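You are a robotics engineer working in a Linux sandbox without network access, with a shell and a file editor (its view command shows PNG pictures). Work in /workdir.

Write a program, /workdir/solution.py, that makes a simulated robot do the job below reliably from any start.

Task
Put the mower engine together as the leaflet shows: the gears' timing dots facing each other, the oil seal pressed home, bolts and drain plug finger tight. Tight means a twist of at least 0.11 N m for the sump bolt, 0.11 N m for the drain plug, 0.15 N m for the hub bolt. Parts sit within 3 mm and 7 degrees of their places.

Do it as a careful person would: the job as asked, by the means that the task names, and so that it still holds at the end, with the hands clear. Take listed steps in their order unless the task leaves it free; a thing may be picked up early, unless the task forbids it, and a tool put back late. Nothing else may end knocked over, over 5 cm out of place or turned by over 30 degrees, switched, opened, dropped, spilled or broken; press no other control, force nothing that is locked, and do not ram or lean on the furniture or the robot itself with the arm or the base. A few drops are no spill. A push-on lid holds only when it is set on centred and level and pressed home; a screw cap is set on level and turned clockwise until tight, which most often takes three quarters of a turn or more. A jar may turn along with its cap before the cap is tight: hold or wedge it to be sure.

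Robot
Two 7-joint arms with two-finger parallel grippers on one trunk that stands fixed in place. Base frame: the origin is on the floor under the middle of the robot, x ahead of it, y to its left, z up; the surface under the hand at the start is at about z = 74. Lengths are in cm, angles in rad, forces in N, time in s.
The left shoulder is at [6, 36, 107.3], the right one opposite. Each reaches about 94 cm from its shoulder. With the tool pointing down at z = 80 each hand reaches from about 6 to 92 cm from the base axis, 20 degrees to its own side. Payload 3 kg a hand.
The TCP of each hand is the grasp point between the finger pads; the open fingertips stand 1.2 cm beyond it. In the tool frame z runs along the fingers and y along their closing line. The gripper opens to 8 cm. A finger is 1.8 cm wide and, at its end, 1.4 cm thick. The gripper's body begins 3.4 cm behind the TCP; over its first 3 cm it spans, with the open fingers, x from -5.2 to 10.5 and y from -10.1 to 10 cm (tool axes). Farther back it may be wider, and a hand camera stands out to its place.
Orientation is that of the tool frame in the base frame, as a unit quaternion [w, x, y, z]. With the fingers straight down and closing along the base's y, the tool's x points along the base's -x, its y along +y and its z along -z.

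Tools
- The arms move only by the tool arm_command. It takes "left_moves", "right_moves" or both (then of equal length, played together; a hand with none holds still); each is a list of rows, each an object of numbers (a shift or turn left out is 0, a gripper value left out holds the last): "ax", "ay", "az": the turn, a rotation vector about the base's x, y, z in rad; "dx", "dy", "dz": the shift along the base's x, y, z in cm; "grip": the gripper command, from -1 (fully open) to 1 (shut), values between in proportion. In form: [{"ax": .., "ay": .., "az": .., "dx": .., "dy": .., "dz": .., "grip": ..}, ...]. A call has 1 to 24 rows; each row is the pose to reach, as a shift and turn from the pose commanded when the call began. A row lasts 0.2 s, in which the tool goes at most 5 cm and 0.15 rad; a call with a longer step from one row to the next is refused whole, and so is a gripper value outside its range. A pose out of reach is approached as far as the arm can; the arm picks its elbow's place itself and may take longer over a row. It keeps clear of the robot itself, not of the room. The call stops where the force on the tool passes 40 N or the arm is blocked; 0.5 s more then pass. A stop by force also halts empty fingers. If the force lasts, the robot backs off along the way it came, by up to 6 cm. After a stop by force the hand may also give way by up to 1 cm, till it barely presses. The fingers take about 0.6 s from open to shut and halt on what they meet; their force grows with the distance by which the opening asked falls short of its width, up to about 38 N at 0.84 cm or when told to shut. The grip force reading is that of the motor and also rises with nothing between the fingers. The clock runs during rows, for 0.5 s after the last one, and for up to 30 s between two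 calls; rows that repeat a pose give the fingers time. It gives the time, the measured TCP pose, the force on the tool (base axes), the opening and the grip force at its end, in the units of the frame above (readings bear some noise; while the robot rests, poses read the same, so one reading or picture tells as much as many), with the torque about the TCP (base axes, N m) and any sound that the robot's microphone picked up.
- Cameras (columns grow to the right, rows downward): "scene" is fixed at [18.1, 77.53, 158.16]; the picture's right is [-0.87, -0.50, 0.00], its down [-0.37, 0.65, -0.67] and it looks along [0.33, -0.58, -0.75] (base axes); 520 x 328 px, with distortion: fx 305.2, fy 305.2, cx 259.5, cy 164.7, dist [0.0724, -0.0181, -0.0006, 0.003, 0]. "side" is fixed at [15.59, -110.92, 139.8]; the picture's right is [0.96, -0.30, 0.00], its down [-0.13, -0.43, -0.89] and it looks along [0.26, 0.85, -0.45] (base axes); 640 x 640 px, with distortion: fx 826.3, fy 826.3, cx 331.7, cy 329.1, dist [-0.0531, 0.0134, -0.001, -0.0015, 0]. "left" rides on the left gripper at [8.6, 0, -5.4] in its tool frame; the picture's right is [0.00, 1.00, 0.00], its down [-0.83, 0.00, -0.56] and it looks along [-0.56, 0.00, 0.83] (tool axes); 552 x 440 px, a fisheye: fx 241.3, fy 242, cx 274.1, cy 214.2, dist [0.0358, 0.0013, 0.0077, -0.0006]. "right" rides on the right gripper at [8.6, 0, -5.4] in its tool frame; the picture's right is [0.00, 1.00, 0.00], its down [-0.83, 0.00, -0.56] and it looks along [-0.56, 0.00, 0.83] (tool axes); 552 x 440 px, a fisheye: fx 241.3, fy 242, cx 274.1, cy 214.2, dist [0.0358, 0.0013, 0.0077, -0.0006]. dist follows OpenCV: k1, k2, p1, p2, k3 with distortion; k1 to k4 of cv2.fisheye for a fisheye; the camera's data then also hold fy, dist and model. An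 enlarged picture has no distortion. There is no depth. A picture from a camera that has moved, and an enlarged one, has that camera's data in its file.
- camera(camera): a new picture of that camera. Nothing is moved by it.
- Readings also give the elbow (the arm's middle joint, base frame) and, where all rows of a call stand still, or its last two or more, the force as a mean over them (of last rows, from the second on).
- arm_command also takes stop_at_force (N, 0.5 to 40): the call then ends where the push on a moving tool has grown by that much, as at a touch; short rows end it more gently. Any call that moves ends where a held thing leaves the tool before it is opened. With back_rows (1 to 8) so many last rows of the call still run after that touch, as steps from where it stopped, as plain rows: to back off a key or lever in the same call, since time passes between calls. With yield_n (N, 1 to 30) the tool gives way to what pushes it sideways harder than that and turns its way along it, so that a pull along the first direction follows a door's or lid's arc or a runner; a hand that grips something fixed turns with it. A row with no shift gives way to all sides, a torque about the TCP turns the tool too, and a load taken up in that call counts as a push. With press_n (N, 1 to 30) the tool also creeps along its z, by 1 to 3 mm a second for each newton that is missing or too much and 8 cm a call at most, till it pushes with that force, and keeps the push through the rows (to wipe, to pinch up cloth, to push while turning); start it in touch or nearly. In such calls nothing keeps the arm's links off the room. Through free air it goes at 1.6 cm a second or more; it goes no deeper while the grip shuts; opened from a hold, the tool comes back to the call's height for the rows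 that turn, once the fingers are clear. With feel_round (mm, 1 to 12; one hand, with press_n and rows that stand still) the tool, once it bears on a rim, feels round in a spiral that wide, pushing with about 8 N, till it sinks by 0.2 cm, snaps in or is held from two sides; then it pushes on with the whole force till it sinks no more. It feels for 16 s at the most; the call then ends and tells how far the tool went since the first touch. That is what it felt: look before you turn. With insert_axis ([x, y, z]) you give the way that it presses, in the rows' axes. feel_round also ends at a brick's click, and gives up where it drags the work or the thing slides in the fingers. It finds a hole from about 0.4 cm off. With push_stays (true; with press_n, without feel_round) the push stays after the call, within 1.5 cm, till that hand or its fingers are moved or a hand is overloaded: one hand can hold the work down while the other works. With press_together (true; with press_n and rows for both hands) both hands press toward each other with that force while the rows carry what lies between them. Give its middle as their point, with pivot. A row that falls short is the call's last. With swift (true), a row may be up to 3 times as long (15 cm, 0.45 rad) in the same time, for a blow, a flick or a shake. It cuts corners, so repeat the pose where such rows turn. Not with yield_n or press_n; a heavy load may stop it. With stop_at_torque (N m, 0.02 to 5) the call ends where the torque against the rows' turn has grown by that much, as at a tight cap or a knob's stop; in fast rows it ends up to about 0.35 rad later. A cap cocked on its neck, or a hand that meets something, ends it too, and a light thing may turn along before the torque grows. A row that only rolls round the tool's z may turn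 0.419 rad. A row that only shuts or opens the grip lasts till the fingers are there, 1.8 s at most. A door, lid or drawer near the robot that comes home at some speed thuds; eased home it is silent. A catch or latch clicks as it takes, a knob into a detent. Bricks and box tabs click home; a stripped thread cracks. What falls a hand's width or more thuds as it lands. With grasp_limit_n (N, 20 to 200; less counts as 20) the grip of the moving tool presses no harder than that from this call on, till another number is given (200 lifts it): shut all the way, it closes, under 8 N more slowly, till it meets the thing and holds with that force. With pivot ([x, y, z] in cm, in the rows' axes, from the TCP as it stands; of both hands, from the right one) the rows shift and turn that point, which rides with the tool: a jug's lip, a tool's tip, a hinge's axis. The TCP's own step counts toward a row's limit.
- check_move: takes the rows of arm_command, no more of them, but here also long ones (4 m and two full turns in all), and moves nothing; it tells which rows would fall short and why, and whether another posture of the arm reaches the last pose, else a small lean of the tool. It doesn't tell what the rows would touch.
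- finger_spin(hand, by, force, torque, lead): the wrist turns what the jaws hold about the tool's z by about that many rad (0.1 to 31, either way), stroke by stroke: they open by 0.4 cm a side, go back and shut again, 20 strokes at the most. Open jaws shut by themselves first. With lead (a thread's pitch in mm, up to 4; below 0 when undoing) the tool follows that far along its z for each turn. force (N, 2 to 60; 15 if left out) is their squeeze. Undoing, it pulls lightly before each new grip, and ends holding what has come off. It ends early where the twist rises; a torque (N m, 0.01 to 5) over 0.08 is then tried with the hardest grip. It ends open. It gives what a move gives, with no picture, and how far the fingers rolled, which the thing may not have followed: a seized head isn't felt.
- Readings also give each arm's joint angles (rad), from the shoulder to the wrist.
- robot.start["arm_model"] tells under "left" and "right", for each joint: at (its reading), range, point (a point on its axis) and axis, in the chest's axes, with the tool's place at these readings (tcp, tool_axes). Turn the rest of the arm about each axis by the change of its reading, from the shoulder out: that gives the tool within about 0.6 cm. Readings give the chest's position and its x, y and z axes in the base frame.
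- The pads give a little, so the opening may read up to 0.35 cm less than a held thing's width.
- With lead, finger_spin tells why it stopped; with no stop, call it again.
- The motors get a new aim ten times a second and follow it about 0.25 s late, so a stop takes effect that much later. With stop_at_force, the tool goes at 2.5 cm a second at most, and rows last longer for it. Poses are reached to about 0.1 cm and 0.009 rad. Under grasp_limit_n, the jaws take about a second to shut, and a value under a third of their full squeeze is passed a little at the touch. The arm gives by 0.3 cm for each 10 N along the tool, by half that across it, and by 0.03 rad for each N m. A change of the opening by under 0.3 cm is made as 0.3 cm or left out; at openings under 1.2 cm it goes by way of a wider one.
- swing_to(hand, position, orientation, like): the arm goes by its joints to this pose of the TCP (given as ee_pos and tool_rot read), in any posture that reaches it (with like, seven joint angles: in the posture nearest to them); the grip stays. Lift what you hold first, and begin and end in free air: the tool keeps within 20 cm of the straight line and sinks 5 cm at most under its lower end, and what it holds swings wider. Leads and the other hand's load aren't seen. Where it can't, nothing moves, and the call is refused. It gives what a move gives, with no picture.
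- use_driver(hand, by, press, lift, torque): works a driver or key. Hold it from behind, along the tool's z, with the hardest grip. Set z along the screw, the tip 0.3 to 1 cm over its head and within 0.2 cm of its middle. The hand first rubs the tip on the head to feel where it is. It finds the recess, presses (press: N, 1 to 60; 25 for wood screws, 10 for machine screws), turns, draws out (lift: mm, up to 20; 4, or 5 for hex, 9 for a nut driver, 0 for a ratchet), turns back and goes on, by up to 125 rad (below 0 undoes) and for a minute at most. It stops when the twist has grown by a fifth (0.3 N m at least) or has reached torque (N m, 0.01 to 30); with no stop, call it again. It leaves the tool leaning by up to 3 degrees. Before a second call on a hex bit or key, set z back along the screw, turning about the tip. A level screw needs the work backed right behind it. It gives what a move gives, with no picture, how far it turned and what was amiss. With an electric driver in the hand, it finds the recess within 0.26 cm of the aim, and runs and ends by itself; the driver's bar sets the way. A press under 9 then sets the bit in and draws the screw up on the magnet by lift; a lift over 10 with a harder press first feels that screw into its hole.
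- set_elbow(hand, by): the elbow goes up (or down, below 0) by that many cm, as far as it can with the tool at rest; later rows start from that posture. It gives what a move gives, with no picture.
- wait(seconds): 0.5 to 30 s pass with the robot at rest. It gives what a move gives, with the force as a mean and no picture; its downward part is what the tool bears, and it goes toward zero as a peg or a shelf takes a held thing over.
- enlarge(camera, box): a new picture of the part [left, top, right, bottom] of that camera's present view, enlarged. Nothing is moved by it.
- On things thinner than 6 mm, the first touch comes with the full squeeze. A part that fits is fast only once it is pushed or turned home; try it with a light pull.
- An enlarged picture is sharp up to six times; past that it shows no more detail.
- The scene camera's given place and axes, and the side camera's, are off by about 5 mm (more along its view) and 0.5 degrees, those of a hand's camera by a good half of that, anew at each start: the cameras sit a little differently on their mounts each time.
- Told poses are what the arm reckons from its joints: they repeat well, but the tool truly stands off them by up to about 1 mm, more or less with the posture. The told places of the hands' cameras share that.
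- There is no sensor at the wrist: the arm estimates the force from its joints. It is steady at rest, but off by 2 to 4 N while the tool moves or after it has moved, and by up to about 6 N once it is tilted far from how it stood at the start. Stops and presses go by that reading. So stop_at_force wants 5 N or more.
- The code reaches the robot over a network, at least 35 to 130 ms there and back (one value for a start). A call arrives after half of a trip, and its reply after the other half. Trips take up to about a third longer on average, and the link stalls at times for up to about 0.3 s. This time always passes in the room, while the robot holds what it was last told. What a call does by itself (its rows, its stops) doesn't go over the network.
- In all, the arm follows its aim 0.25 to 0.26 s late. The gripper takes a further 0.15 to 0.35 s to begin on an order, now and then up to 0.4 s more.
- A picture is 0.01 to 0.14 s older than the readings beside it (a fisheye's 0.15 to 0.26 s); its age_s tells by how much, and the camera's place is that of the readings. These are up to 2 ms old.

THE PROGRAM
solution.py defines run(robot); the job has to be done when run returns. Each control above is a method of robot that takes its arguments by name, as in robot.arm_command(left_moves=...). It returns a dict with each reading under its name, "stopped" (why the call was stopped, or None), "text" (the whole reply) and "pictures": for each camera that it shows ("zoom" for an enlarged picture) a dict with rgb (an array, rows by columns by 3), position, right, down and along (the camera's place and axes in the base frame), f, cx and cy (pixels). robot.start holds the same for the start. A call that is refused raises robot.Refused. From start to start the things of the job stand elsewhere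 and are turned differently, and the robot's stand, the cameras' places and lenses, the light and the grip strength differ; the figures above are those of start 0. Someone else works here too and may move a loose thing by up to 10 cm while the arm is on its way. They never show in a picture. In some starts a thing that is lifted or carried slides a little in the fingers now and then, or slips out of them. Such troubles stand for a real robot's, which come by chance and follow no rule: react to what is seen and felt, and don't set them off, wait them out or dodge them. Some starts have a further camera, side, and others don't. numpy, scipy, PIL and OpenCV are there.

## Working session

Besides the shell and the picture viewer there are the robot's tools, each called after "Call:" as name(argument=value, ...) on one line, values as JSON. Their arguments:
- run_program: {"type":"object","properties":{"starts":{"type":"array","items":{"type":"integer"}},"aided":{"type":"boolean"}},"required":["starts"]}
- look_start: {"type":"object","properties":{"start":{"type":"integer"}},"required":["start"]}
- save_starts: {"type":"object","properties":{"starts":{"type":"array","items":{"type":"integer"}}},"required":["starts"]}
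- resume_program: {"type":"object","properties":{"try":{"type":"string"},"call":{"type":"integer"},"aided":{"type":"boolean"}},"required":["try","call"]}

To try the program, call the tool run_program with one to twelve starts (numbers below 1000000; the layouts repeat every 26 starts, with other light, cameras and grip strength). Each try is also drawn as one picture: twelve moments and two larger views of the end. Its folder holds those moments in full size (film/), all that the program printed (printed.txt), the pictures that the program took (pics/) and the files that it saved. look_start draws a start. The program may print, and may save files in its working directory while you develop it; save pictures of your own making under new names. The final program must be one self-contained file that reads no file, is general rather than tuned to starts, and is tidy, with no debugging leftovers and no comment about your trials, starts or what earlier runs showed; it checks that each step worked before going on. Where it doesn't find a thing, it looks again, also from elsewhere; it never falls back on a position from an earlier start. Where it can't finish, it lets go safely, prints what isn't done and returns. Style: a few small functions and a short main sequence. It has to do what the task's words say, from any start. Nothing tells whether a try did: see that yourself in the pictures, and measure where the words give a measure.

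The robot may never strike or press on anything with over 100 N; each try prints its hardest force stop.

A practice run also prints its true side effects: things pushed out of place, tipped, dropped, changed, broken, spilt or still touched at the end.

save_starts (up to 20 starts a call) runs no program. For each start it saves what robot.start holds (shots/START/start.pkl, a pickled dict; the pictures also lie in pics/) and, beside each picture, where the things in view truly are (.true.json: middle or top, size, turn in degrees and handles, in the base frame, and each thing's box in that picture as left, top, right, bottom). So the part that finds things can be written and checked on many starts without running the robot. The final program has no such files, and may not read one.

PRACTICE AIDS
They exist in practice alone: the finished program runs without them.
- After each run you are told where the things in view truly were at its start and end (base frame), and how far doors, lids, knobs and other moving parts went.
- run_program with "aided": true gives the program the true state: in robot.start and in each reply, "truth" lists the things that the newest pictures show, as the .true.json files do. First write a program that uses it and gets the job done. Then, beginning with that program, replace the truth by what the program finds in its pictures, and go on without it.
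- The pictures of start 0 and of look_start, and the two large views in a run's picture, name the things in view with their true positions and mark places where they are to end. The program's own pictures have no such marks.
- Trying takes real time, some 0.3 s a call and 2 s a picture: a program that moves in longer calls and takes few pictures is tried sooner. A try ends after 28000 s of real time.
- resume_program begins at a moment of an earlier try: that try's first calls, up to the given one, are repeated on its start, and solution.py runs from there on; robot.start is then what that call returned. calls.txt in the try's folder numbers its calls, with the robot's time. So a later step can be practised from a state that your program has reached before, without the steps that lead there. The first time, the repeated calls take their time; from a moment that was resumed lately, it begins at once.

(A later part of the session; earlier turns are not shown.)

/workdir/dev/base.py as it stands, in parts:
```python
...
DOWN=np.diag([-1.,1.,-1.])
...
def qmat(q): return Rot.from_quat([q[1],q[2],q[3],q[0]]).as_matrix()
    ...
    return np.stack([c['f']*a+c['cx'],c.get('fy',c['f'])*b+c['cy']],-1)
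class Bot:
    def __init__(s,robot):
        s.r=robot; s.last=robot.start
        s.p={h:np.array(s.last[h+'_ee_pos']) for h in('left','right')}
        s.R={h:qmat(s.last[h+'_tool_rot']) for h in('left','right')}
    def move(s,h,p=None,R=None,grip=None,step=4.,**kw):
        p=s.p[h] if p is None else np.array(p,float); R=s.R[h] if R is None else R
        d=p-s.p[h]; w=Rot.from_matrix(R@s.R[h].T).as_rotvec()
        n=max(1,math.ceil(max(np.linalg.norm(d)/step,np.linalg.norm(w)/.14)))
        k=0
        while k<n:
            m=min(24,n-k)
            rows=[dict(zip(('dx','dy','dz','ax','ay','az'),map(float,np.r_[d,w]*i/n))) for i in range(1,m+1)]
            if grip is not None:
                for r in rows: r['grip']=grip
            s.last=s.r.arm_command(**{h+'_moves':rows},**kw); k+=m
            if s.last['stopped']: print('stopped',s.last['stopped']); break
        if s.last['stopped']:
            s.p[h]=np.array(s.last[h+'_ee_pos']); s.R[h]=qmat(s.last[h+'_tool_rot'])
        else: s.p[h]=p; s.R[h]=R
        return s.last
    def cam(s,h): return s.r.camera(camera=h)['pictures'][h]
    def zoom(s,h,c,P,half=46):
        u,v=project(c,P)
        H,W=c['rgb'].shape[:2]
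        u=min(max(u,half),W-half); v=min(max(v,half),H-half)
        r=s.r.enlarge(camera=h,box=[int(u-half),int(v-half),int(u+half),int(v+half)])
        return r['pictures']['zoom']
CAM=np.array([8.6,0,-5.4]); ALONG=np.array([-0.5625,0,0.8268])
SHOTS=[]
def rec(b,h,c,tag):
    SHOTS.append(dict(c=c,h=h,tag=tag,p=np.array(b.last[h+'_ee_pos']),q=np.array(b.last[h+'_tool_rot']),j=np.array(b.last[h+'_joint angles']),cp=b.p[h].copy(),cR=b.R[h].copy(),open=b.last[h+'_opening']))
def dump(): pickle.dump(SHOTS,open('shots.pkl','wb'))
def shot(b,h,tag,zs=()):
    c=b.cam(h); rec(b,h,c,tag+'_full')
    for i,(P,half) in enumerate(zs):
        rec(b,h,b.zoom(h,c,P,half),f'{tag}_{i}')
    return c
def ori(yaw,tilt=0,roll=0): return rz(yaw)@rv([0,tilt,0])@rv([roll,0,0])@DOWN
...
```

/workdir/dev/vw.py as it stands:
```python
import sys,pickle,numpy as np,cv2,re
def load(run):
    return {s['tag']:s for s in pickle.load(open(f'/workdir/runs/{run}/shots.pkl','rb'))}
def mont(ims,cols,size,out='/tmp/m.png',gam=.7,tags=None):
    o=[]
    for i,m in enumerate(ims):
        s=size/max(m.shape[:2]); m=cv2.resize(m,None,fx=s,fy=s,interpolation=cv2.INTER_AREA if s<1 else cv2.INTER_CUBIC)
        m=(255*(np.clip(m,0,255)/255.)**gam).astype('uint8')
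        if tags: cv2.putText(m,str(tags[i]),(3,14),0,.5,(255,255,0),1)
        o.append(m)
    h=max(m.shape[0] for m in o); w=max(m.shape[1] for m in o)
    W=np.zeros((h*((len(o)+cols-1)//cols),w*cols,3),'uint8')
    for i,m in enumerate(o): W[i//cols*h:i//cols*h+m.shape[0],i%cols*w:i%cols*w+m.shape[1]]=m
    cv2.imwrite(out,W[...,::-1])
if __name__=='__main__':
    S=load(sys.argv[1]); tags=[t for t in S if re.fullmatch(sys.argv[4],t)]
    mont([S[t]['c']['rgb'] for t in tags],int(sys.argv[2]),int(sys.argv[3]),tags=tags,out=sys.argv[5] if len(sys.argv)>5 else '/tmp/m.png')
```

View /tmp/m2.png

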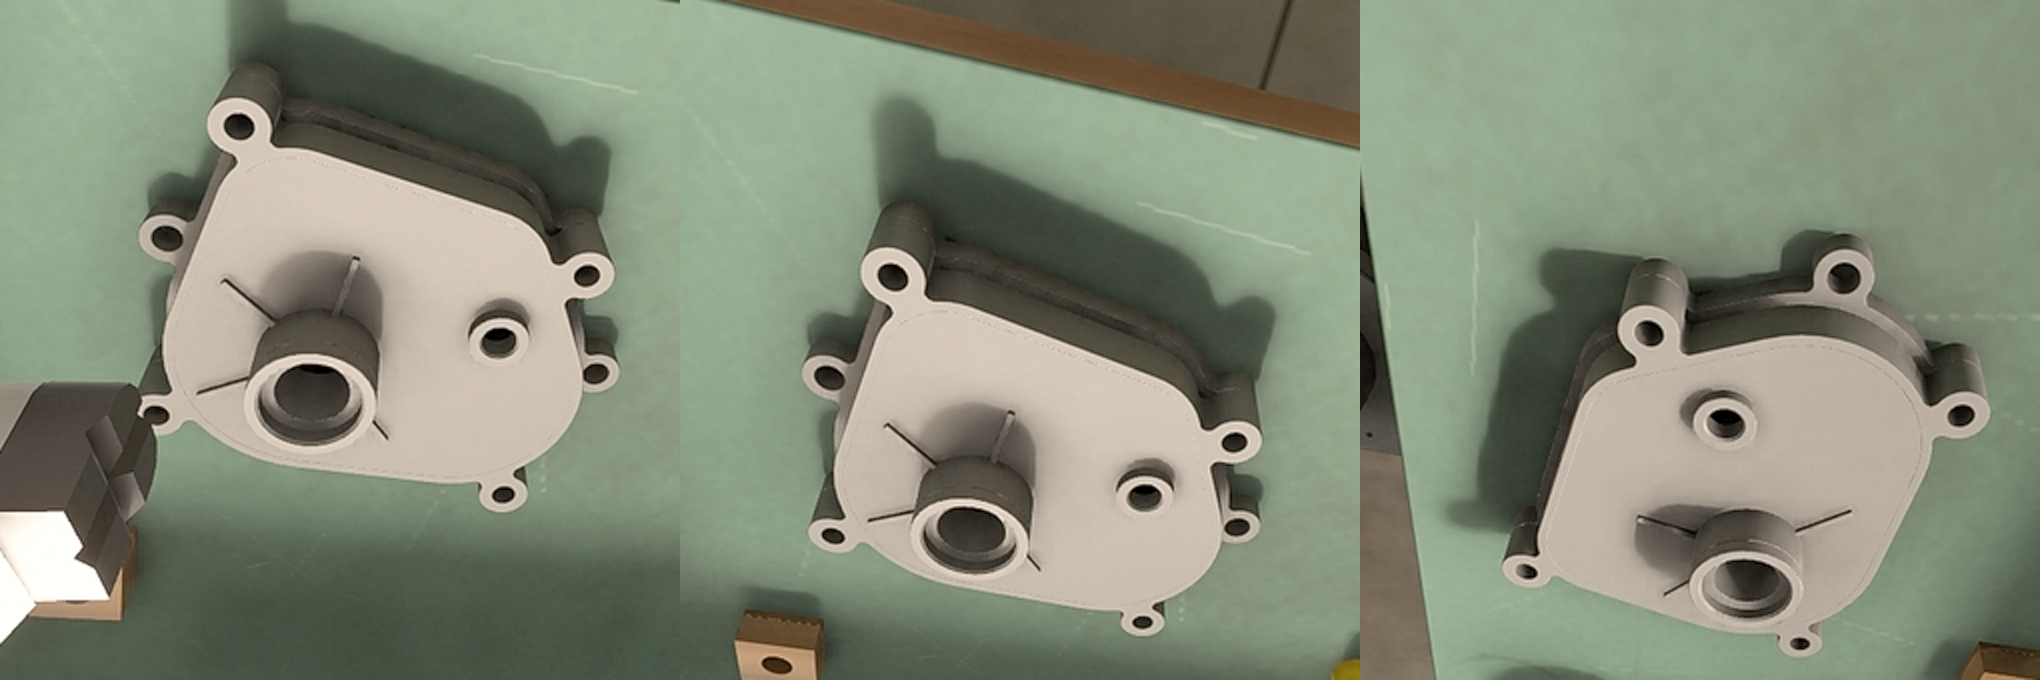

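```bash
cd /workdir; python3 - <<'EOF'
s=open('dev/base.py').read()
a=s.index('class Bot:'); b=s.index("    def cam(s,h)")
s=s[:a]+'''class Bot:
    def __init__(s,robot):
        s.r=robot; s.take(robot.start)
    def take(s,r):
        s.last=r
        s.p={h:np.array(r[h+'_ee_pos']) for h in('left','right')}
        s.R={h:qmat(r[h+'_tool_rot']) for h in('left','right')}
        return r
    def rel(s,h,d,w=(0,0,0),grip=None,step=4.,hold=0,say=False,**kw):
        d=np.array(d,float); w=np.array(w,float)
        n=max(1,math.ceil(max(np.linalg.norm(d)/step,np.linalg.norm(w)/.14)))
        k=0
        while k<n:
            m=min(24-hold,n-k)
            rows=[dict(zip(('dx','dy','dz','ax','ay','az'),map(float,np.r_[d,w]*i/n))) for i in list(range(1,m+1))+[m]*hold]
            if grip is not None:
                for r in rows: r['grip']=grip
            r=s.take(s.r.arm_command(**{h+'_moves':rows},**kw)); k+=m
            extra={k:v for k,v in r.items() if not k.startswith(('left','right','chest','text','pictures','truth')) and k!='t' and v is not None}
            if extra or say: print('  >',h,r['t'],s.p[h],r[h+'_wrist_force'],r[h+'_opening'],r[h+'_grasp_force'],extra)
            if extra: break
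        return r
    def move(s,h,p=None,R=None,fine=0,**kw):
        p=s.p[h] if p is None else np.array(p,float); R=s.R[h] if R is None else R
        for i in range(1+fine):
            d=p-s.p[h]; w=Rot.from_matrix(R@s.R[h].T).as_rotvec()
            if i and np.linalg.norm(d)<.025 and np.linalg.norm(w)<.003: break
            if i: print('   fine',d.round(3),w.round(4))
            r=s.rel(h,d,w,**kw)
        return r
    def grip(s,h,w,**kw): return s.rel(h,[0,0,0],grip=float(np.clip(1-w/4,-1,1)),**kw)
    def truth(s,name):
        r=s.r.camera(camera='scene')
        print('TRUTH',[(t['name'],t['centre'],t['yaw'],t['tilt']) for t in r.get('truth',[]) if name in t['name']])
'''+s[b:]
open('dev/base.py','w').write(s)
EOF
cat dev/base.py > solution.py; cat >> solution.py <<'EOF'
def run(robot):
    b=Bot(robot)
    for h in ('left','right'):
        for w in (8,4,1.6,0):
            b.grip(h,w); w=b.last[h+'_opening']
            shot(b,h,f'f{h}{w:.0f}',[(b.p[h]+[0,sg*(w/2+.3),0],46) for sg in((-1,1) if w>1.7 else (0,))])
        b.grip(h,8)
    b.move('left',[50,14,112],ori(-1.57,-.6))
    for i,(yaw,t) in enumerate(((0,0),(.9,0),(1.57,0),(-1.57,0))):
        b.move('right',[50,-6,117],ori(yaw,t),fine=2)
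        shot(b,'left',f'other{i}',[(b.p['right'],60),(b.p['right']+[0,0,4],130)])
    b.move('right',[40,-45,112],DOWN)
    print(robot.check_move(left_moves=[dict(dx=10),dict(dx=60),dict(dx=20,az=3.5)]))
    # crank gear
    G=np.array([74.46,35.15,74.]); yaw=math.radians(-44)
    R=ori(yaw)
    b.move('left',G+[0,0,14],R); b.grip('left',5)
    b.move('left',G+[0,0,5],R,fine=2); shot(b,'left','pre',[(G+[0,0,2],60)])
    b.move('left',G+[0,0,2.45],R,fine=2); shot(b,'left','pre2',[(G+[0,0,2],60)])
    b.grip('left',0,say=True); print(b.last['text'])
    b.move('left',G+[0,0,24],R); shot(b,'left','held',[(b.p['left']+[0,0,-1],65)]); b.truth('crank')
    C=np.array([52.965+.06,2.747+.07,74])
    R=ori(-math.pi/2)
    b.move('left',C+[0,0,21.5],R,fine=3); shot(b,'left','over',[(b.p['left']+[0,0,-2],65)]); b.truth('crank')
    r=b.rel('left',[0,0,-9],step=.5,stop_at_force=8,say=True); print(r['text']); b.truth('crank')
    shot(b,'left','down',[(b.p['left']+[0,0,-2],65)])
    b.rel('left',[0,0,.3],say=True)
    b.grip('left',5,say=True); print(b.last['text'])
    b.move('left',C+[0,0,22]); shot(b,'left','after',[(C+[0,0,9],50)]); b.truth('crank')
    dump()
EOF
```

```text
(no output)
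```

Call:
run_program(starts=[0], aided=true)

```text
start 0: the program ran to its end; ended at 64 s after 91 calls; force stops 0; side effects: none; picture: runs/006_start0/film.png
truly, at the start (base frame, cm): crank gear middle [74.5, 35.2, 75.1], turned -44.0 degrees; camshaft middle [45.2, 25.7, 78.0], turned 4.0 degrees; governor gear middle [70.9, 15.2, 75.1], turned 104.0 degrees; governor spool middle [64.6, 13.3, 74.7], turned 79.0 degrees; oil strainer middle [42.7, -25.3, 75.5], turned -86.0 degrees; thrust washer middle [39.5, -18.5, 75.5], turned -90.0 degrees; dowel pin middle [75.2, -19.3, 75.2], turned -74.0 degrees; dowel pin middle [38.4, -10.7, 75.2], turned 82.0 degrees; sump gasket middle [61.1, -23.8, 75.3], turned -90.0 degrees; sump cover middle [46.2, 45.4, 76.6], turned -100.0 degrees; drive pulley middle [73.2, 25.0, 74.9], turned 44.0 degrees; drive hub middle [55.9, 26.7, 75.6], turned -152.0 degrees; oil seal middle [70.3, -2.4, 74.4], turned -92.0 degrees; sump bolt middle [35.9, -24.2, 74.6], turned -108.0 degrees; sump bolt middle [35.1, -35.5, 74.6], turned -31.0 degrees; sump bolt middle [40.7, -7.6, 74.7], turned 27.0 degrees
truly, at the end (base frame, cm): crank gear middle [53.0, 2.8, 82.1], turned -89.0 degrees; camshaft middle [45.2, 25.7, 78.0], turned 4.0 degrees; governor gear middle [70.9, 15.2, 75.1], turned 104.0 degrees; governor spool middle [64.6, 13.3, 74.7], turned 79.0 degrees; oil strainer middle [42.7, -25.3, 75.5], turned -86.0 degrees; thrust washer middle [39.5, -18.5, 75.5], turned -90.0 degrees; dowel pin middle [75.2, -19.3, 75.2], turned -74.0 degrees; dowel pin middle [38.4, -10.7, 75.2], turned 82.0 degrees; sump gasket middle [61.1, -23.8, 75.3], turned -90.0 degrees; sump cover middle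 [46.2, 45.4, 76.6], turned -100.0 degrees; drive pulley middle [73.2, 25.0, 74.9], turned 44.0 degrees; drive hub middle [55.9, 26.7, 75.6], turned -152.0 degrees; oil seal middle [70.3, -2.4, 74.4], turned -92.0 degrees; sump bolt middle [35.9, -24.2, 74.6], turned -108.0 degrees; sump bolt middle [35.1, -35.5, 74.6], turned -31.0 degrees; sump bolt middle [40.7, -7.6, 74.7], turned 27.0 degrees
 0.0042 -0.0028]
TRUTH [('crank gear', [53.0, 2.7, 93.6], -90.0, 1)]
  > left 61.0 [53.03  2.85 88.69] [-1.8, -0.6, -0.4] 2.95 37.7 {'stopped': "stopped in row 16 (left hand): the force on the tool changed by as much as was asked; the commanded pose now lies on the row's line, as far along as the tool got", 'stopped in row 16 (left hand)': "the force on the tool changed by as much as was asked; the commanded pose now lies on the row's line, as far along as the tool got"}
t: 61.0
left_ee_pos: [53.03, 2.85, 88.69]
left_tool_rot: [0.002, 0.706, 0.708, 0.001]
left_wrist_force: [-1.8, -0.6, -0.4]
left_ft_torque: [0.03, -0.19, 0.04]
left_opening: 2.95
left_grasp_force: 37.7
left_joint angles: [0.677, 0.342, -0.063, 2.131, 0.031, 0.665, -0.976]
left_elbow: [20.59, 24.92, 134.3]
right_ee_pos: [39.96, -45.06, 111.95]
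right_tool_rot: [0.0, 0.001, 1.0, 0.0]
right_wrist_force: [1.3, 0.6, -0.2]
right_ft_torque: [-0.19, 0.42, -0.05]
right_opening: 7.99
right_grasp_force: 0.1
right_joint angles: [-0.787, -0.726, 0.436, 2.546, 0.297, 1.285, -0.536]
right_elbow: [-2.41, -22.6, 135.91]
left joints allow a turn about the tool's z of: [3.316, -3.665]
chest position: [-0.01, -0.01, 107.3]
chest axes: [[1.0, 0.0, 0.0], [0.0, 1.0, 0.0], [0.0, 0.0, 1.0]]
stopped in row 16 (left hand): the force on the tool changed by as much as was asked; the commanded pose now lies on the row's line, as far along as the tool got
TRUTH [('crank gear', [53.0, 2.8, 86.8], -90.0, 0)]
  > left 62.0 [53.03  2.85 88.96] [-1.0, -0.4, -1.9] 2.95 37.6 {}
  > left 63.2 [53.03  2.84 88.97] [-1.0, -0.4, -1.3] 4.97 0.0 {}
t: 63.2
left_ee_pos: [53.03, 2.84, 88.97]
left_tool_rot: [0.002, 0.706, 0.708, 0.001]
left_wrist_force: [-1.0, -0.4, -1.3]
left_mean force: [-0.99, -0.39, -1.42]
left_ft_torque: [0.02, -0.11, -0.01]
left_opening: 4.97
left_grasp_force: 0.0
left_joint angles: [0.677, 0.335, -0.063, 2.131, 0.031, 0.672, -0.974]
left_elbow: [20.51, 25.01, 134.4]
right_ee_pos: [39.96, -45.06, 111.95]
right_tool_rot: [0.0, 0.001, 1.0, 0.0]
right_wrist_force: [1.5, 0.6, -0.1]
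right_mean force: [1.32, 0.57, -0.02]
right_ft_torque: [-0.19, 0.44, -0.06]
right_opening: 7.99
right_grasp_force: 0.1
right_joint angles: [-0.787, -0.726, 0.436, 2.546, 0.297, 1.285, -0.536]
right_elbow: [-2.41, -22.6, 135.91]
left joints allow a turn about the tool's z of: [3.316, -3.665]
chest position: [-0.01, -0.01, 107.3]
chest axes: [[1.0, 0.0, 0.0], [0.0, 1.0, 0.0], [0.0, 0.0, 1.0]]
TRUTH [('crank gear', [53.0, 2.8, 82.1], -89.0, 0)]
```

```bash
cd /workdir; head -60 runs/006_start0/printed.txt | cut -c1-900 | grep -v "^left_\|^right_\|^chest"; python3 dev/vw.py 006_start0 4 450 '(fleft8_[01]|fleft[02]_0|other[0-3]_0|pre2_0|held_0|down_0|after_0)'
```

```text
   fine [ 0.06 -0.05 -0.03] [0.004 0.    0.002]
   fine [ 0.    0.03 -0.01] [0.    0.    0.002]
   fine [-0.04 -0.01  0.03] [ 0.0009 -0.0018 -0.0067]
   fine [-0.04 -0.01  0.03] [ 0.0009 -0.0018 -0.0041]
   fine [-0.01 -0.07  0.07] [-0.0042  0.0014 -0.0036]
   fine [-0.07  0.04 -0.06] [-0.0028  0.0028  0.002 ]
   fine [-0.01  0.   -0.08] [0.0014 0.0014 0.0036]
   fine [-0.02  0.02  0.03] [ 0.0014  0.0014 -0.0006]
{'stopped': None, 'text': 'left hand would fall short: row 2, 3 (row 2: the arm is stretched; short by 27.1 cm and 0.0 rad; another posture of the arm reaches the last pose)', 'left hand would fall short': 'row 2, 3 (row 2: the arm is stretched; short by 27.1 cm and 0.0 rad; another posture of the arm reaches the last pose)', 'truth': [{'name': 'crank gear', 'centre': [74.5, 35.2, 75.1], 'size': [4.0, 3.9, 2.2], 'yaw': -44.0, 'tilt': 0, 'foot_top_z': [74.0, 76.2]}, {'name': 'camshaft', 'centre': [45.2, 25.7, 78.0], 'size': [7.5, 7.5, 8.0], 'yaw': 4.0, 'tilt': 0, 'foot_top_z': [74.0, 82.0]}, {'name': 'governor gear', 'centre': [70.9, 15.2, 75.1], 'size': [3.6, 3.6, 2.1], 'yaw': 104.0, 'tilt': 0, 'foot_top_z':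 [74.0, 76.1]}, {'name': 'governor spool', 'centre': [64.6, 13.3, 74.7], 'size': [2.0, 1.9, 1.4], 'yaw': 79.0, 'tilt': 0, 'foot_top_z': [74.0, 75.4]}, {'name': 'oil strainer', 'centre
   fine [-0.05  0.   -0.05] [ 0.0045  0.0004 -0.0036]
   fine [-0.02 -0.09 -0.02] [-0.0049 -0.0067  0.0072]
   fine [-0.02 -0.02  0.02] [-0.0022 -0.0056 -0.001 ]
   fine [-0.06  0.04  0.04] [ 0.0004  0.0063 -0.0036]
  > left 49.8 [74.39 35.15 76.49] [0.5, -0.7, 0.7] 3.0 38.0 {}
t: 49.8
left joints allow a turn about the tool's z of: [3.316, -3.316]
TRUTH [('crank gear', [74.4, 35.1, 96.6], -43.0, 0)]
   fine [ 0.005 -0.033  0.05 ] [-0.0014 -0.0014  0.0028]
   fine [-0.055 -0.013  0.   ] [-0.0014 -0.0042  0.0028]
   fine [0.015 0.047 0.01 ] [ 0.0014  0.0042 -0.0028]
TRUTH [('crank gear', [53.0, 2.7, 93.6], -90.0, 1)]
  > left 61.0 [53.03  2.85 88.69] [-1.8, -0.6, -0.4] 2.95 37.7 {'stopped': "stopped in row 16 (left hand): the force on the tool changed by as much as was asked; the commanded pose now lies on the row's line, as far along as the tool got", 'stopped in row 16 (left hand)': "the force on the tool changed by as much as was asked; the commanded pose now lies on the row's line, as far along as the tool got"}
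t: 61.0
left joints allow a turn about the tool's z of: [3.316, -3.665]
```

View /tmp/m.png

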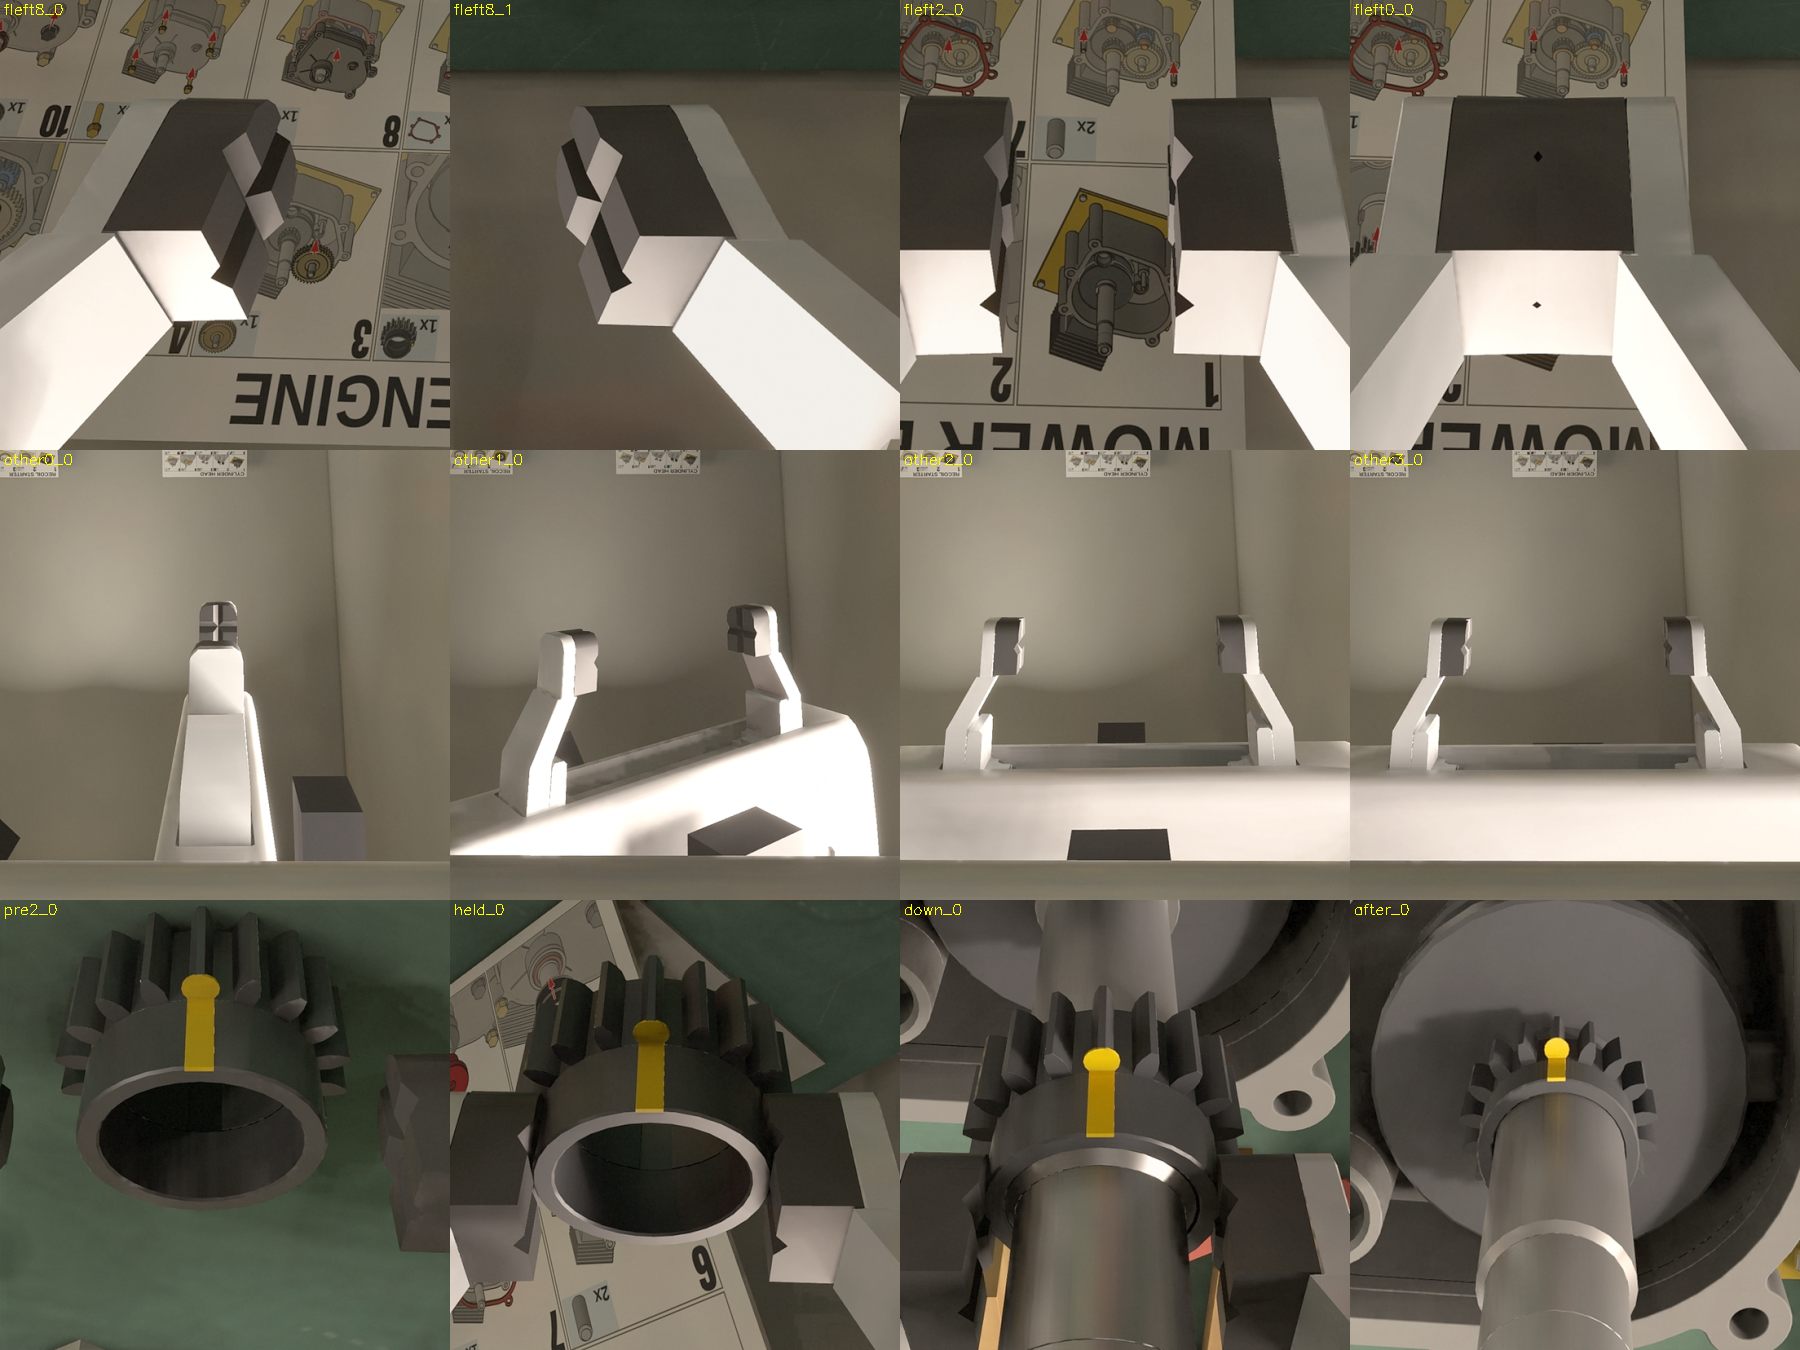

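```bash
cd /workdir; tail -4 runs/006_start0/calls.txt; cat >> dev/base.py <<'EOF'
C0=np.array([53.02,2.81,74.])
def tr(b,name,cam='scene'):
    r=b.r.camera(camera=cam)
    return [t for t in r.get('truth',[]) if name in t['name']]
def pick(b,h,P,z,R,w,tag,half=60,**kw):
    P=np.array([P[0],P[1],74.])
    b.move(h,[b.p[h][0],b.p[h][1],max(b.p[h][2],99)]); b.move(h,P+[0,0,25],R,grip=1-w/4)
    b.move(h,P+[0,0,z+4],R); shot(b,h,tag+'_pre',[(P+[0,0,z-1],half)])
    b.move(h,P+[0,0,z],R,fine=1,step=1.5); b.grip(h,0,say=True,**kw)
    b.move(h,P+[0,0,25],R); shot(b,h,tag+'_held',[(b.p[h]+[0,0,-1],half)])
def put(b,h,xy,z0,z1,R,w,tag,half=60,f=7):
    P=C0+[xy[0],xy[1],0]
    b.move(h,P+[0,0,25],R); b.move(h,P+[0,0,z0],R,fine=1); shot(b,h,tag+'_over',[(b.p[h]+[0,0,-2],half)]); b.truth(tag)
    b.rel(h,[0,0,z1-z0],step=.4,stop_at_force=f,say=True); b.truth(tag)
    shot(b,h,tag+'_down',[(b.p[h]+[0,0,-1],half)])
    b.grip(h,w,say=True); b.rel(h,[0,0,5]); shot(b,h,tag+'_after',[(P+[0,0,z1],half)]); b.truth(tag)
    b.move(h,P+[0,0,25],R)
EOF
sed -i 's/s.r=robot; s.take(robot.start)/s.r=robot; s.take(robot.start if "left_ee_pos" in robot.start else robot.wait(seconds=.5))/; s/if i: print(.   fine.*/pass/' dev/base.py
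sed -i "s/s.last\[h+'_opening'\]/s.last[h+'_opening']/; s/if extra or say: print(\(.*\),extra)/if extra or say: print(\1,str(extra)[:150])/; s/(.left.,.right.,.chest.,/('left','right','chest',/" dev/base.py
cat dev/base.py > solution.py; cat >> solution.py <<'EOF'
D=math.radians
def run(robot):
    b=Bot(robot); L,Rr='left','right'
    pick(b,L,[45.2+.05,25.66+.07],7.4,ori(D(4)),4,'cam',90)
    put(b,L,[0,5.4],13,9.0,ori(D(-90)),3,'cam',90)
    pick(b,L,[70.9,15.2+.05],2.5,ori(D(104-22.5*6)),4,'governor gear')
    put(b,L,[-5.01,4.04],13.5,9.0,ori(D(-90+22.5*3)),3,'governor gear',80)
    pick(b,L,[64.6,13.3],1.65,ori(D(-90)),3,'spool')
    put(b,L,[-5.01,4.04],13,10.0,ori(D(-39)),2.6,'spool',80)
    b.move(L,[45,35,104],DOWN)
    pick(b,Rr,[42.7,-25.3],3.4,ori(0),3.5,'strainer')
    put(b,Rr,[-5.39,-2.40],12,7.5,ori(D(24)),3,'strainer',80)
    pick(b,Rr,[39.5,-18.5],2.4,ori(D(30)),5.5,'washer')
    put(b,Rr,[0,0],20.5,14.5,ori(D(30)),5,'washer',80)
    pick(b,Rr,[38.4,-10.7],2.8,ori(D(30)),3,'dowel')
    put(b,Rr,[-1.92,-6.31],12,8.5,ori(D(73)),2.2,'dowel',60)
    pick(b,Rr,[75.2,-19.3],2.8,ori(0),3,'dowel2')
    put(b,Rr,[-.87,11.05],12,8.5,ori(D(0)),2.2,'dowel2',60)
    b.truth('')
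    dump()
EOF
```

```text
88 64.2 s arm_command
89 64.2 s camera
90 64.3 s enlarge
91 64.4 s camera
```

Call:
resume_program(try="006_start0", call=88, aided=true)

```text
start 0: the program ran to its end; ended at 217 s after 191 calls; force stops 7, the hardest at 211 N; side effects: none; picture: runs/007_start0/film.png
truly, at the start (base frame, cm): crank gear middle [74.5, 35.2, 75.1], turned -44.0 degrees; camshaft middle [45.2, 25.7, 78.0], turned 4.0 degrees; governor gear middle [70.9, 15.2, 75.1], turned 104.0 degrees; governor spool middle [64.6, 13.3, 74.7], turned 79.0 degrees; oil strainer middle [42.7, -25.3, 75.5], turned -86.0 degrees; thrust washer middle [39.5, -18.5, 75.5], turned -90.0 degrees; dowel pin middle [75.2, -19.3, 75.2], turned -74.0 degrees; dowel pin middle [38.4, -10.7, 75.2], turned 82.0 degrees; sump gasket middle [61.1, -23.8, 75.3], turned -90.0 degrees; sump cover middle [46.2, 45.4, 76.6], turned -100.0 degrees; drive pulley middle [73.2, 25.0, 74.9], turned 44.0 degrees; drive hub middle [55.9, 26.7, 75.6], turned -152.0 degrees; oil seal middle [70.3, -2.4, 74.4], turned -92.0 degrees; sump bolt middle [35.9, -24.2, 74.6], turned -108.0 degrees; sump bolt middle [35.1, -35.5, 74.6], turned -31.0 degrees; sump bolt middle [40.7, -7.6, 74.7], turned 27.0 degrees
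truly, at the end (base frame, cm): crank gear middle [53.0, 2.8, 82.1], turned -88.0 degrees; camshaft middle [53.5, 9.1, 80.7], turned -89.0 degrees; governor gear middle [48.0, 6.8, 82.1], turned 132.0 degrees; governor spool middle [64.6, 13.3, 74.7], turned 79.0 degrees; oil strainer middle [47.1, 0.0, 82.0], turned -64.0 degrees; thrust washer middle [53.0, 2.8, 83.3], turned -91.0 degrees; dowel pin middle [52.1, 13.9, 82.9], turned -75.0 degrees; dowel pin middle [51.1, -3.5, 82.6], turned 127.0 degrees; sump gasket middle [61.1, -23.8, 75.3], turned -90.0 degrees; sump cover middle [46.2, 45.4, 76.6], turned -100.0 degrees; drive pulley middle [73.2, 25.0, 74.9], turned 44.0 degrees; drive hub middle [55.9, 26.7, 75.6], turned -152.0 degrees; oil seal middle [70.3, -2.4, 74.4], turned -92.0 degrees; sump bolt middle [35.9, -24.2, 74.6], turned -108.0 degrees; sump bolt middle [35.1, -35.5, 74.6], turned -31.0 degrees; sump bolt middle [40.7, -7.6, 74.7], turned 27.0 degrees
27.0, 0)]
  > right 195.9 [51.15 -3.47 99.  ] [1.8, 0.5, 1.0] 2.16 0.1 {'stops so far': '7, the hardest at 211 N'}
  > right 196.7 [51.14 -3.44 99.  ] [1.9, 0.4, 1.0] 2.16 0.1 {'stops so far': '7, the hardest at 211 N'}
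  > right 199.3 [ 75.16 -19.25  99.04] [1.1, 0.6, 0.0] 2.98 0.1 {'stops so far': '7, the hardest at 211 N'}
  > right 200.8 [ 75.18 -19.32  80.81] [1.0, 0.5, 1.0] 2.98 0.0 {'stops so far': '7, the hardest at 211 N'}
  > right 202.2 [ 75.2  -19.3   76.76] [1.6, 0.4, 1.4] 2.98 0.0 {'stops so far': '7, the hardest at 211 N'}
  > right 202.9 [ 75.23 -19.35  76.8 ] [0.6, 0.5, 1.5] 2.98 0.1 {'stops so far': '7, the hardest at 211 N'}
  > right 204.1 [ 75.22 -19.34  76.78] [0.6, 0.6, 1.3] 0.89 38.2 {'stops so far': '7, the hardest at 211 N'}
  > right 205.9 [ 75.17 -19.33  98.99] [1.6, 0.6, -0.1] 0.89 38.1 {'stops so far': '7, the hardest at 211 N'}
  > right 208.8 [52.19 13.86 99.01] [1.8, -0.5, -0.1] 0.89 38.2 {'stops so far': '7, the hardest at 211 N'}
  > right 210.4 [52.15 13.9  86.03] [2.0, 1.6, 0.5] 0.89 37.8 {'stops so far': '7, the hardest at 211 N'}
  > right 211.2 [52.19 13.87 86.  ] [1.5, 1.0, -0.2] 0.89 38.2 {'stops so far': '7, the hardest at 211 N'}
TRUTH []
  > right 213.3 [52.21 13.91 84.46] [1.9, 0.7, 1.3] 0.89 38.2 {'stopped': "stopped in row 6 (right hand): the force on the tool changed by as much as was asked; the commanded pose now lies on the row's line, as f
TRUTH []
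  > right 214.7 [52.16 13.86 84.49] [2.9, 1.1, 1.8] 2.18 0.0 {'stops so far': '7, the hardest at 211 N'}
  > right 215.7 [52.22 13.88 89.46] [2.6, -0.1, -0.4] 2.18 0.1 {'stops so far': '7, the hardest at 211 N'}
TRUTH []
  > right 217.1 [52.11 13.85 98.97] [3.3, 1.1, 0.8] 2.18 0.0 {'stops so far': '7, the hardest at 211 N'}
TRUTH [('crank gear', [53.0, 2.8, 82.1], -88.0, 0), ('camshaft', [53.5, 9.1, 80.7], -89.0, 16), ('governor gear', [48.0, 6.8, 82.1], 132.0, 0), ('governor spool', [64.6, 13.3, 74.7], 79.0, 0), ('oil strainer', [47.1, 0.0, 82.0], -64.0, 51), ('thrust washer', [53.0, 2.8, 83.3], -91.0, 0), ('dowel pin', [52.1, 13.9, 82.9], -75.0, 2), ('dowel pin', [51.1, -3.5, 82.6], 127.0, 0), ('sump gasket', [61.1, -23.8, 75.3], -90.0, 0), ('sump cover', [46.2, 45.4, 76.6], -100.0, 0), ('drive pulley', [73.2, 25.0, 74.9], 44.0, 0), ('drive hub', [55.9, 26.7, 75.6], -152.0, 0), ('oil seal', [70.3, -2.4, 74.4], -92.0, 0), ('sump bolt', [35.9, -24.2, 74.6], -108.0, 83), ('sump bolt', [35.1, -35.5, 74.6], -31.0, 83), ('sump bolt', [40.7, -7.6, 74.7], 27.0, 83)]
```

```bash
cd /workdir; sed "s/{'stops so far[^}]*}//" runs/007_start0/printed.txt | grep "stopped\|TRUTH \[(" | cut -c1-200 | head -40; python3 dev/vw.py 007_start0 5 380 '(cam|governor gear|spool|strainer|washer)_(held|over|down|after)_0'
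```

```text
  > left 78.8 [53.03  8.23 87.62] [-1.5, 0.2, -3.1] 1.34 37.4 {'stopped': 'stopped in row 3 (left hand): the force on the tool passed its limit at 61 N (the readings are from after the stop); the comm
TRUTH [('camshaft', [53.1, 8.2, 84.1], -90.0, 1)]
  > left 80.8 [53.11  8.18 87.57] [-2.8, -1.9, 0.7] 1.34 37.8 {'stopped': "stopped in row 2 (left hand): the force on the tool changed by as much as was asked; the commanded pose now lies on the row's
TRUTH [('camshaft', [53.1, 8.2, 84.2], -90.0, 0)]
TRUTH [('camshaft', [53.6, 9.1, 80.7], -90.0, 16)]
  > left 97.6 [47.99  6.92 87.58] [-4.7, 4.2, 1.1] 1.49 38.0 {'stopped': 'stopped in row 3 (left hand): the force on the tool passed its limit at 40 N (the readings are from after the stop); the comma
TRUTH [('governor gear', [48.1, 6.8, 86.1], 113.0, 0)]
  > left 99.6 [48.04  6.86 87.52] [-1.6, 0.8, -2.0] 1.49 38.0 {'stopped': "stopped in row 2 (left hand): the force on the tool changed by as much as was asked; the commanded pose now lies on the row's
TRUTH [('governor gear', [48.1, 6.8, 86.1], 113.0, 0)]
TRUTH [('governor gear', [48.0, 6.8, 82.1], 132.0, 0)]
  > left 109.1 [64.71 13.54 78.48] [-1.5, 0.7, -1.4] 2.98 0.0 {'stopped': 'stopped in row 3 (left hand): the force on the tool passed its limit at 40 N (the readings are from after the stop); the comm
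  > left 110.2 [64.76 13.36 78.35] [0.0, -0.8, -1.3] 2.98 0.1 {'stopped': 'stopped in row 2 (left hand): the force on the tool passed its limit at 59 N (the readings are from after the stop); the comm
TRUTH [('governor spool', [64.6, 13.3, 74.7], 79.0, 0)]
  > left 119.4 [48.    6.88 85.24] [-0.3, 0.3, -0.4] 0.0 29.4 {'stopped': "stopped in row 7 (left hand): the force on the tool changed by as much as was asked; the commanded pose now lies on the row's
TRUTH [('governor spool', [64.6, 13.3, 74.7], 79.0, 0)]
TRUTH [('governor spool', [64.6, 13.3, 74.7], 79.0, 0)]
  > right 141.3 [47.65  0.46 87.6 ] [1.9, 0.5, 0.2] 1.87 38.2 {'stopped': 'stopped in row 4 (right hand): the force on the tool passed its limit at 211 N (the readings are from after the stop); the co
TRUTH [('oil strainer', [48.0, 0.7, 85.4], -57.0, 3)]
  > right 143.3 [48.03  0.67 87.25] [0.0, -0.7, 2.6] 1.87 38.1 {'stopped': 'stopped in row 3 (right hand): the force on the tool passed its limit at 44 N (the readings are from after the stop); the co
TRUTH [('oil strainer', [48.1, 0.8, 85.3], -57.0, 5)]
TRUTH [('oil strainer', [47.1, 0.0, 82.0], -64.0, 51)]
TRUTH [('thrust washer', [53.0, 2.8, 93.6], -91.0, 0)]
  > right 169.8 [53.06  2.72 88.68] [0.9, 1.7, -0.5] 3.65 38.0 {'stopped': 'stopped in row 15 (right hand): the force on the tool passed its limit at 40 N (the readings are from after the stop); the c
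TRUTH [('thrust washer', [53.0, 2.8, 87.7], -91.0, 3)]
TRUTH [('thrust washer', [53.0, 2.8, 83.3], -91.0, 0)]
TRUTH [('dowel pin', [75.2, -19.3, 75.2], -74.0, 0), ('dowel pin', [51.1, -3.5, 84.4], 127.0, 1)]
  > right 190.9 [51.12 -3.5  84.3 ] [1.2, 1.8, -5.9] 0.86 38.2 {'stopped': "stopped in row 6 (right hand): the force on the tool changed by as much as was asked; the commanded pose now lies on the row
TRUTH [('dowel pin', [75.2, -19.3, 75.2], -74.0, 0), ('dowel pin', [51.1, -3.5, 82.6], 127.0, 0)]
TRUTH [('dowel pin', [75.2, -19.3, 75.2], -74.0, 0), ('dowel pin', [51.1, -3.5, 82.6], 127.0, 0)]
  > right 213.3 [52.21 13.91 84.46] [1.9, 0.7, 1.3] 0.89 38.2 {'stopped': "stopped in row 6 (right hand): the force on the tool changed by as much as was asked; the commanded pose now lies on the row'
TRUTH [('crank gear', [53.0, 2.8, 82.1], -88.0, 0), ('camshaft', [53.5, 9.1, 80.7], -89.0, 16), ('governor gear', [48.0, 6.8, 82.1], 132.0, 0), ('governor spool', [64.6, 13.3, 74.7], 79.0, 0), ('oil s
```

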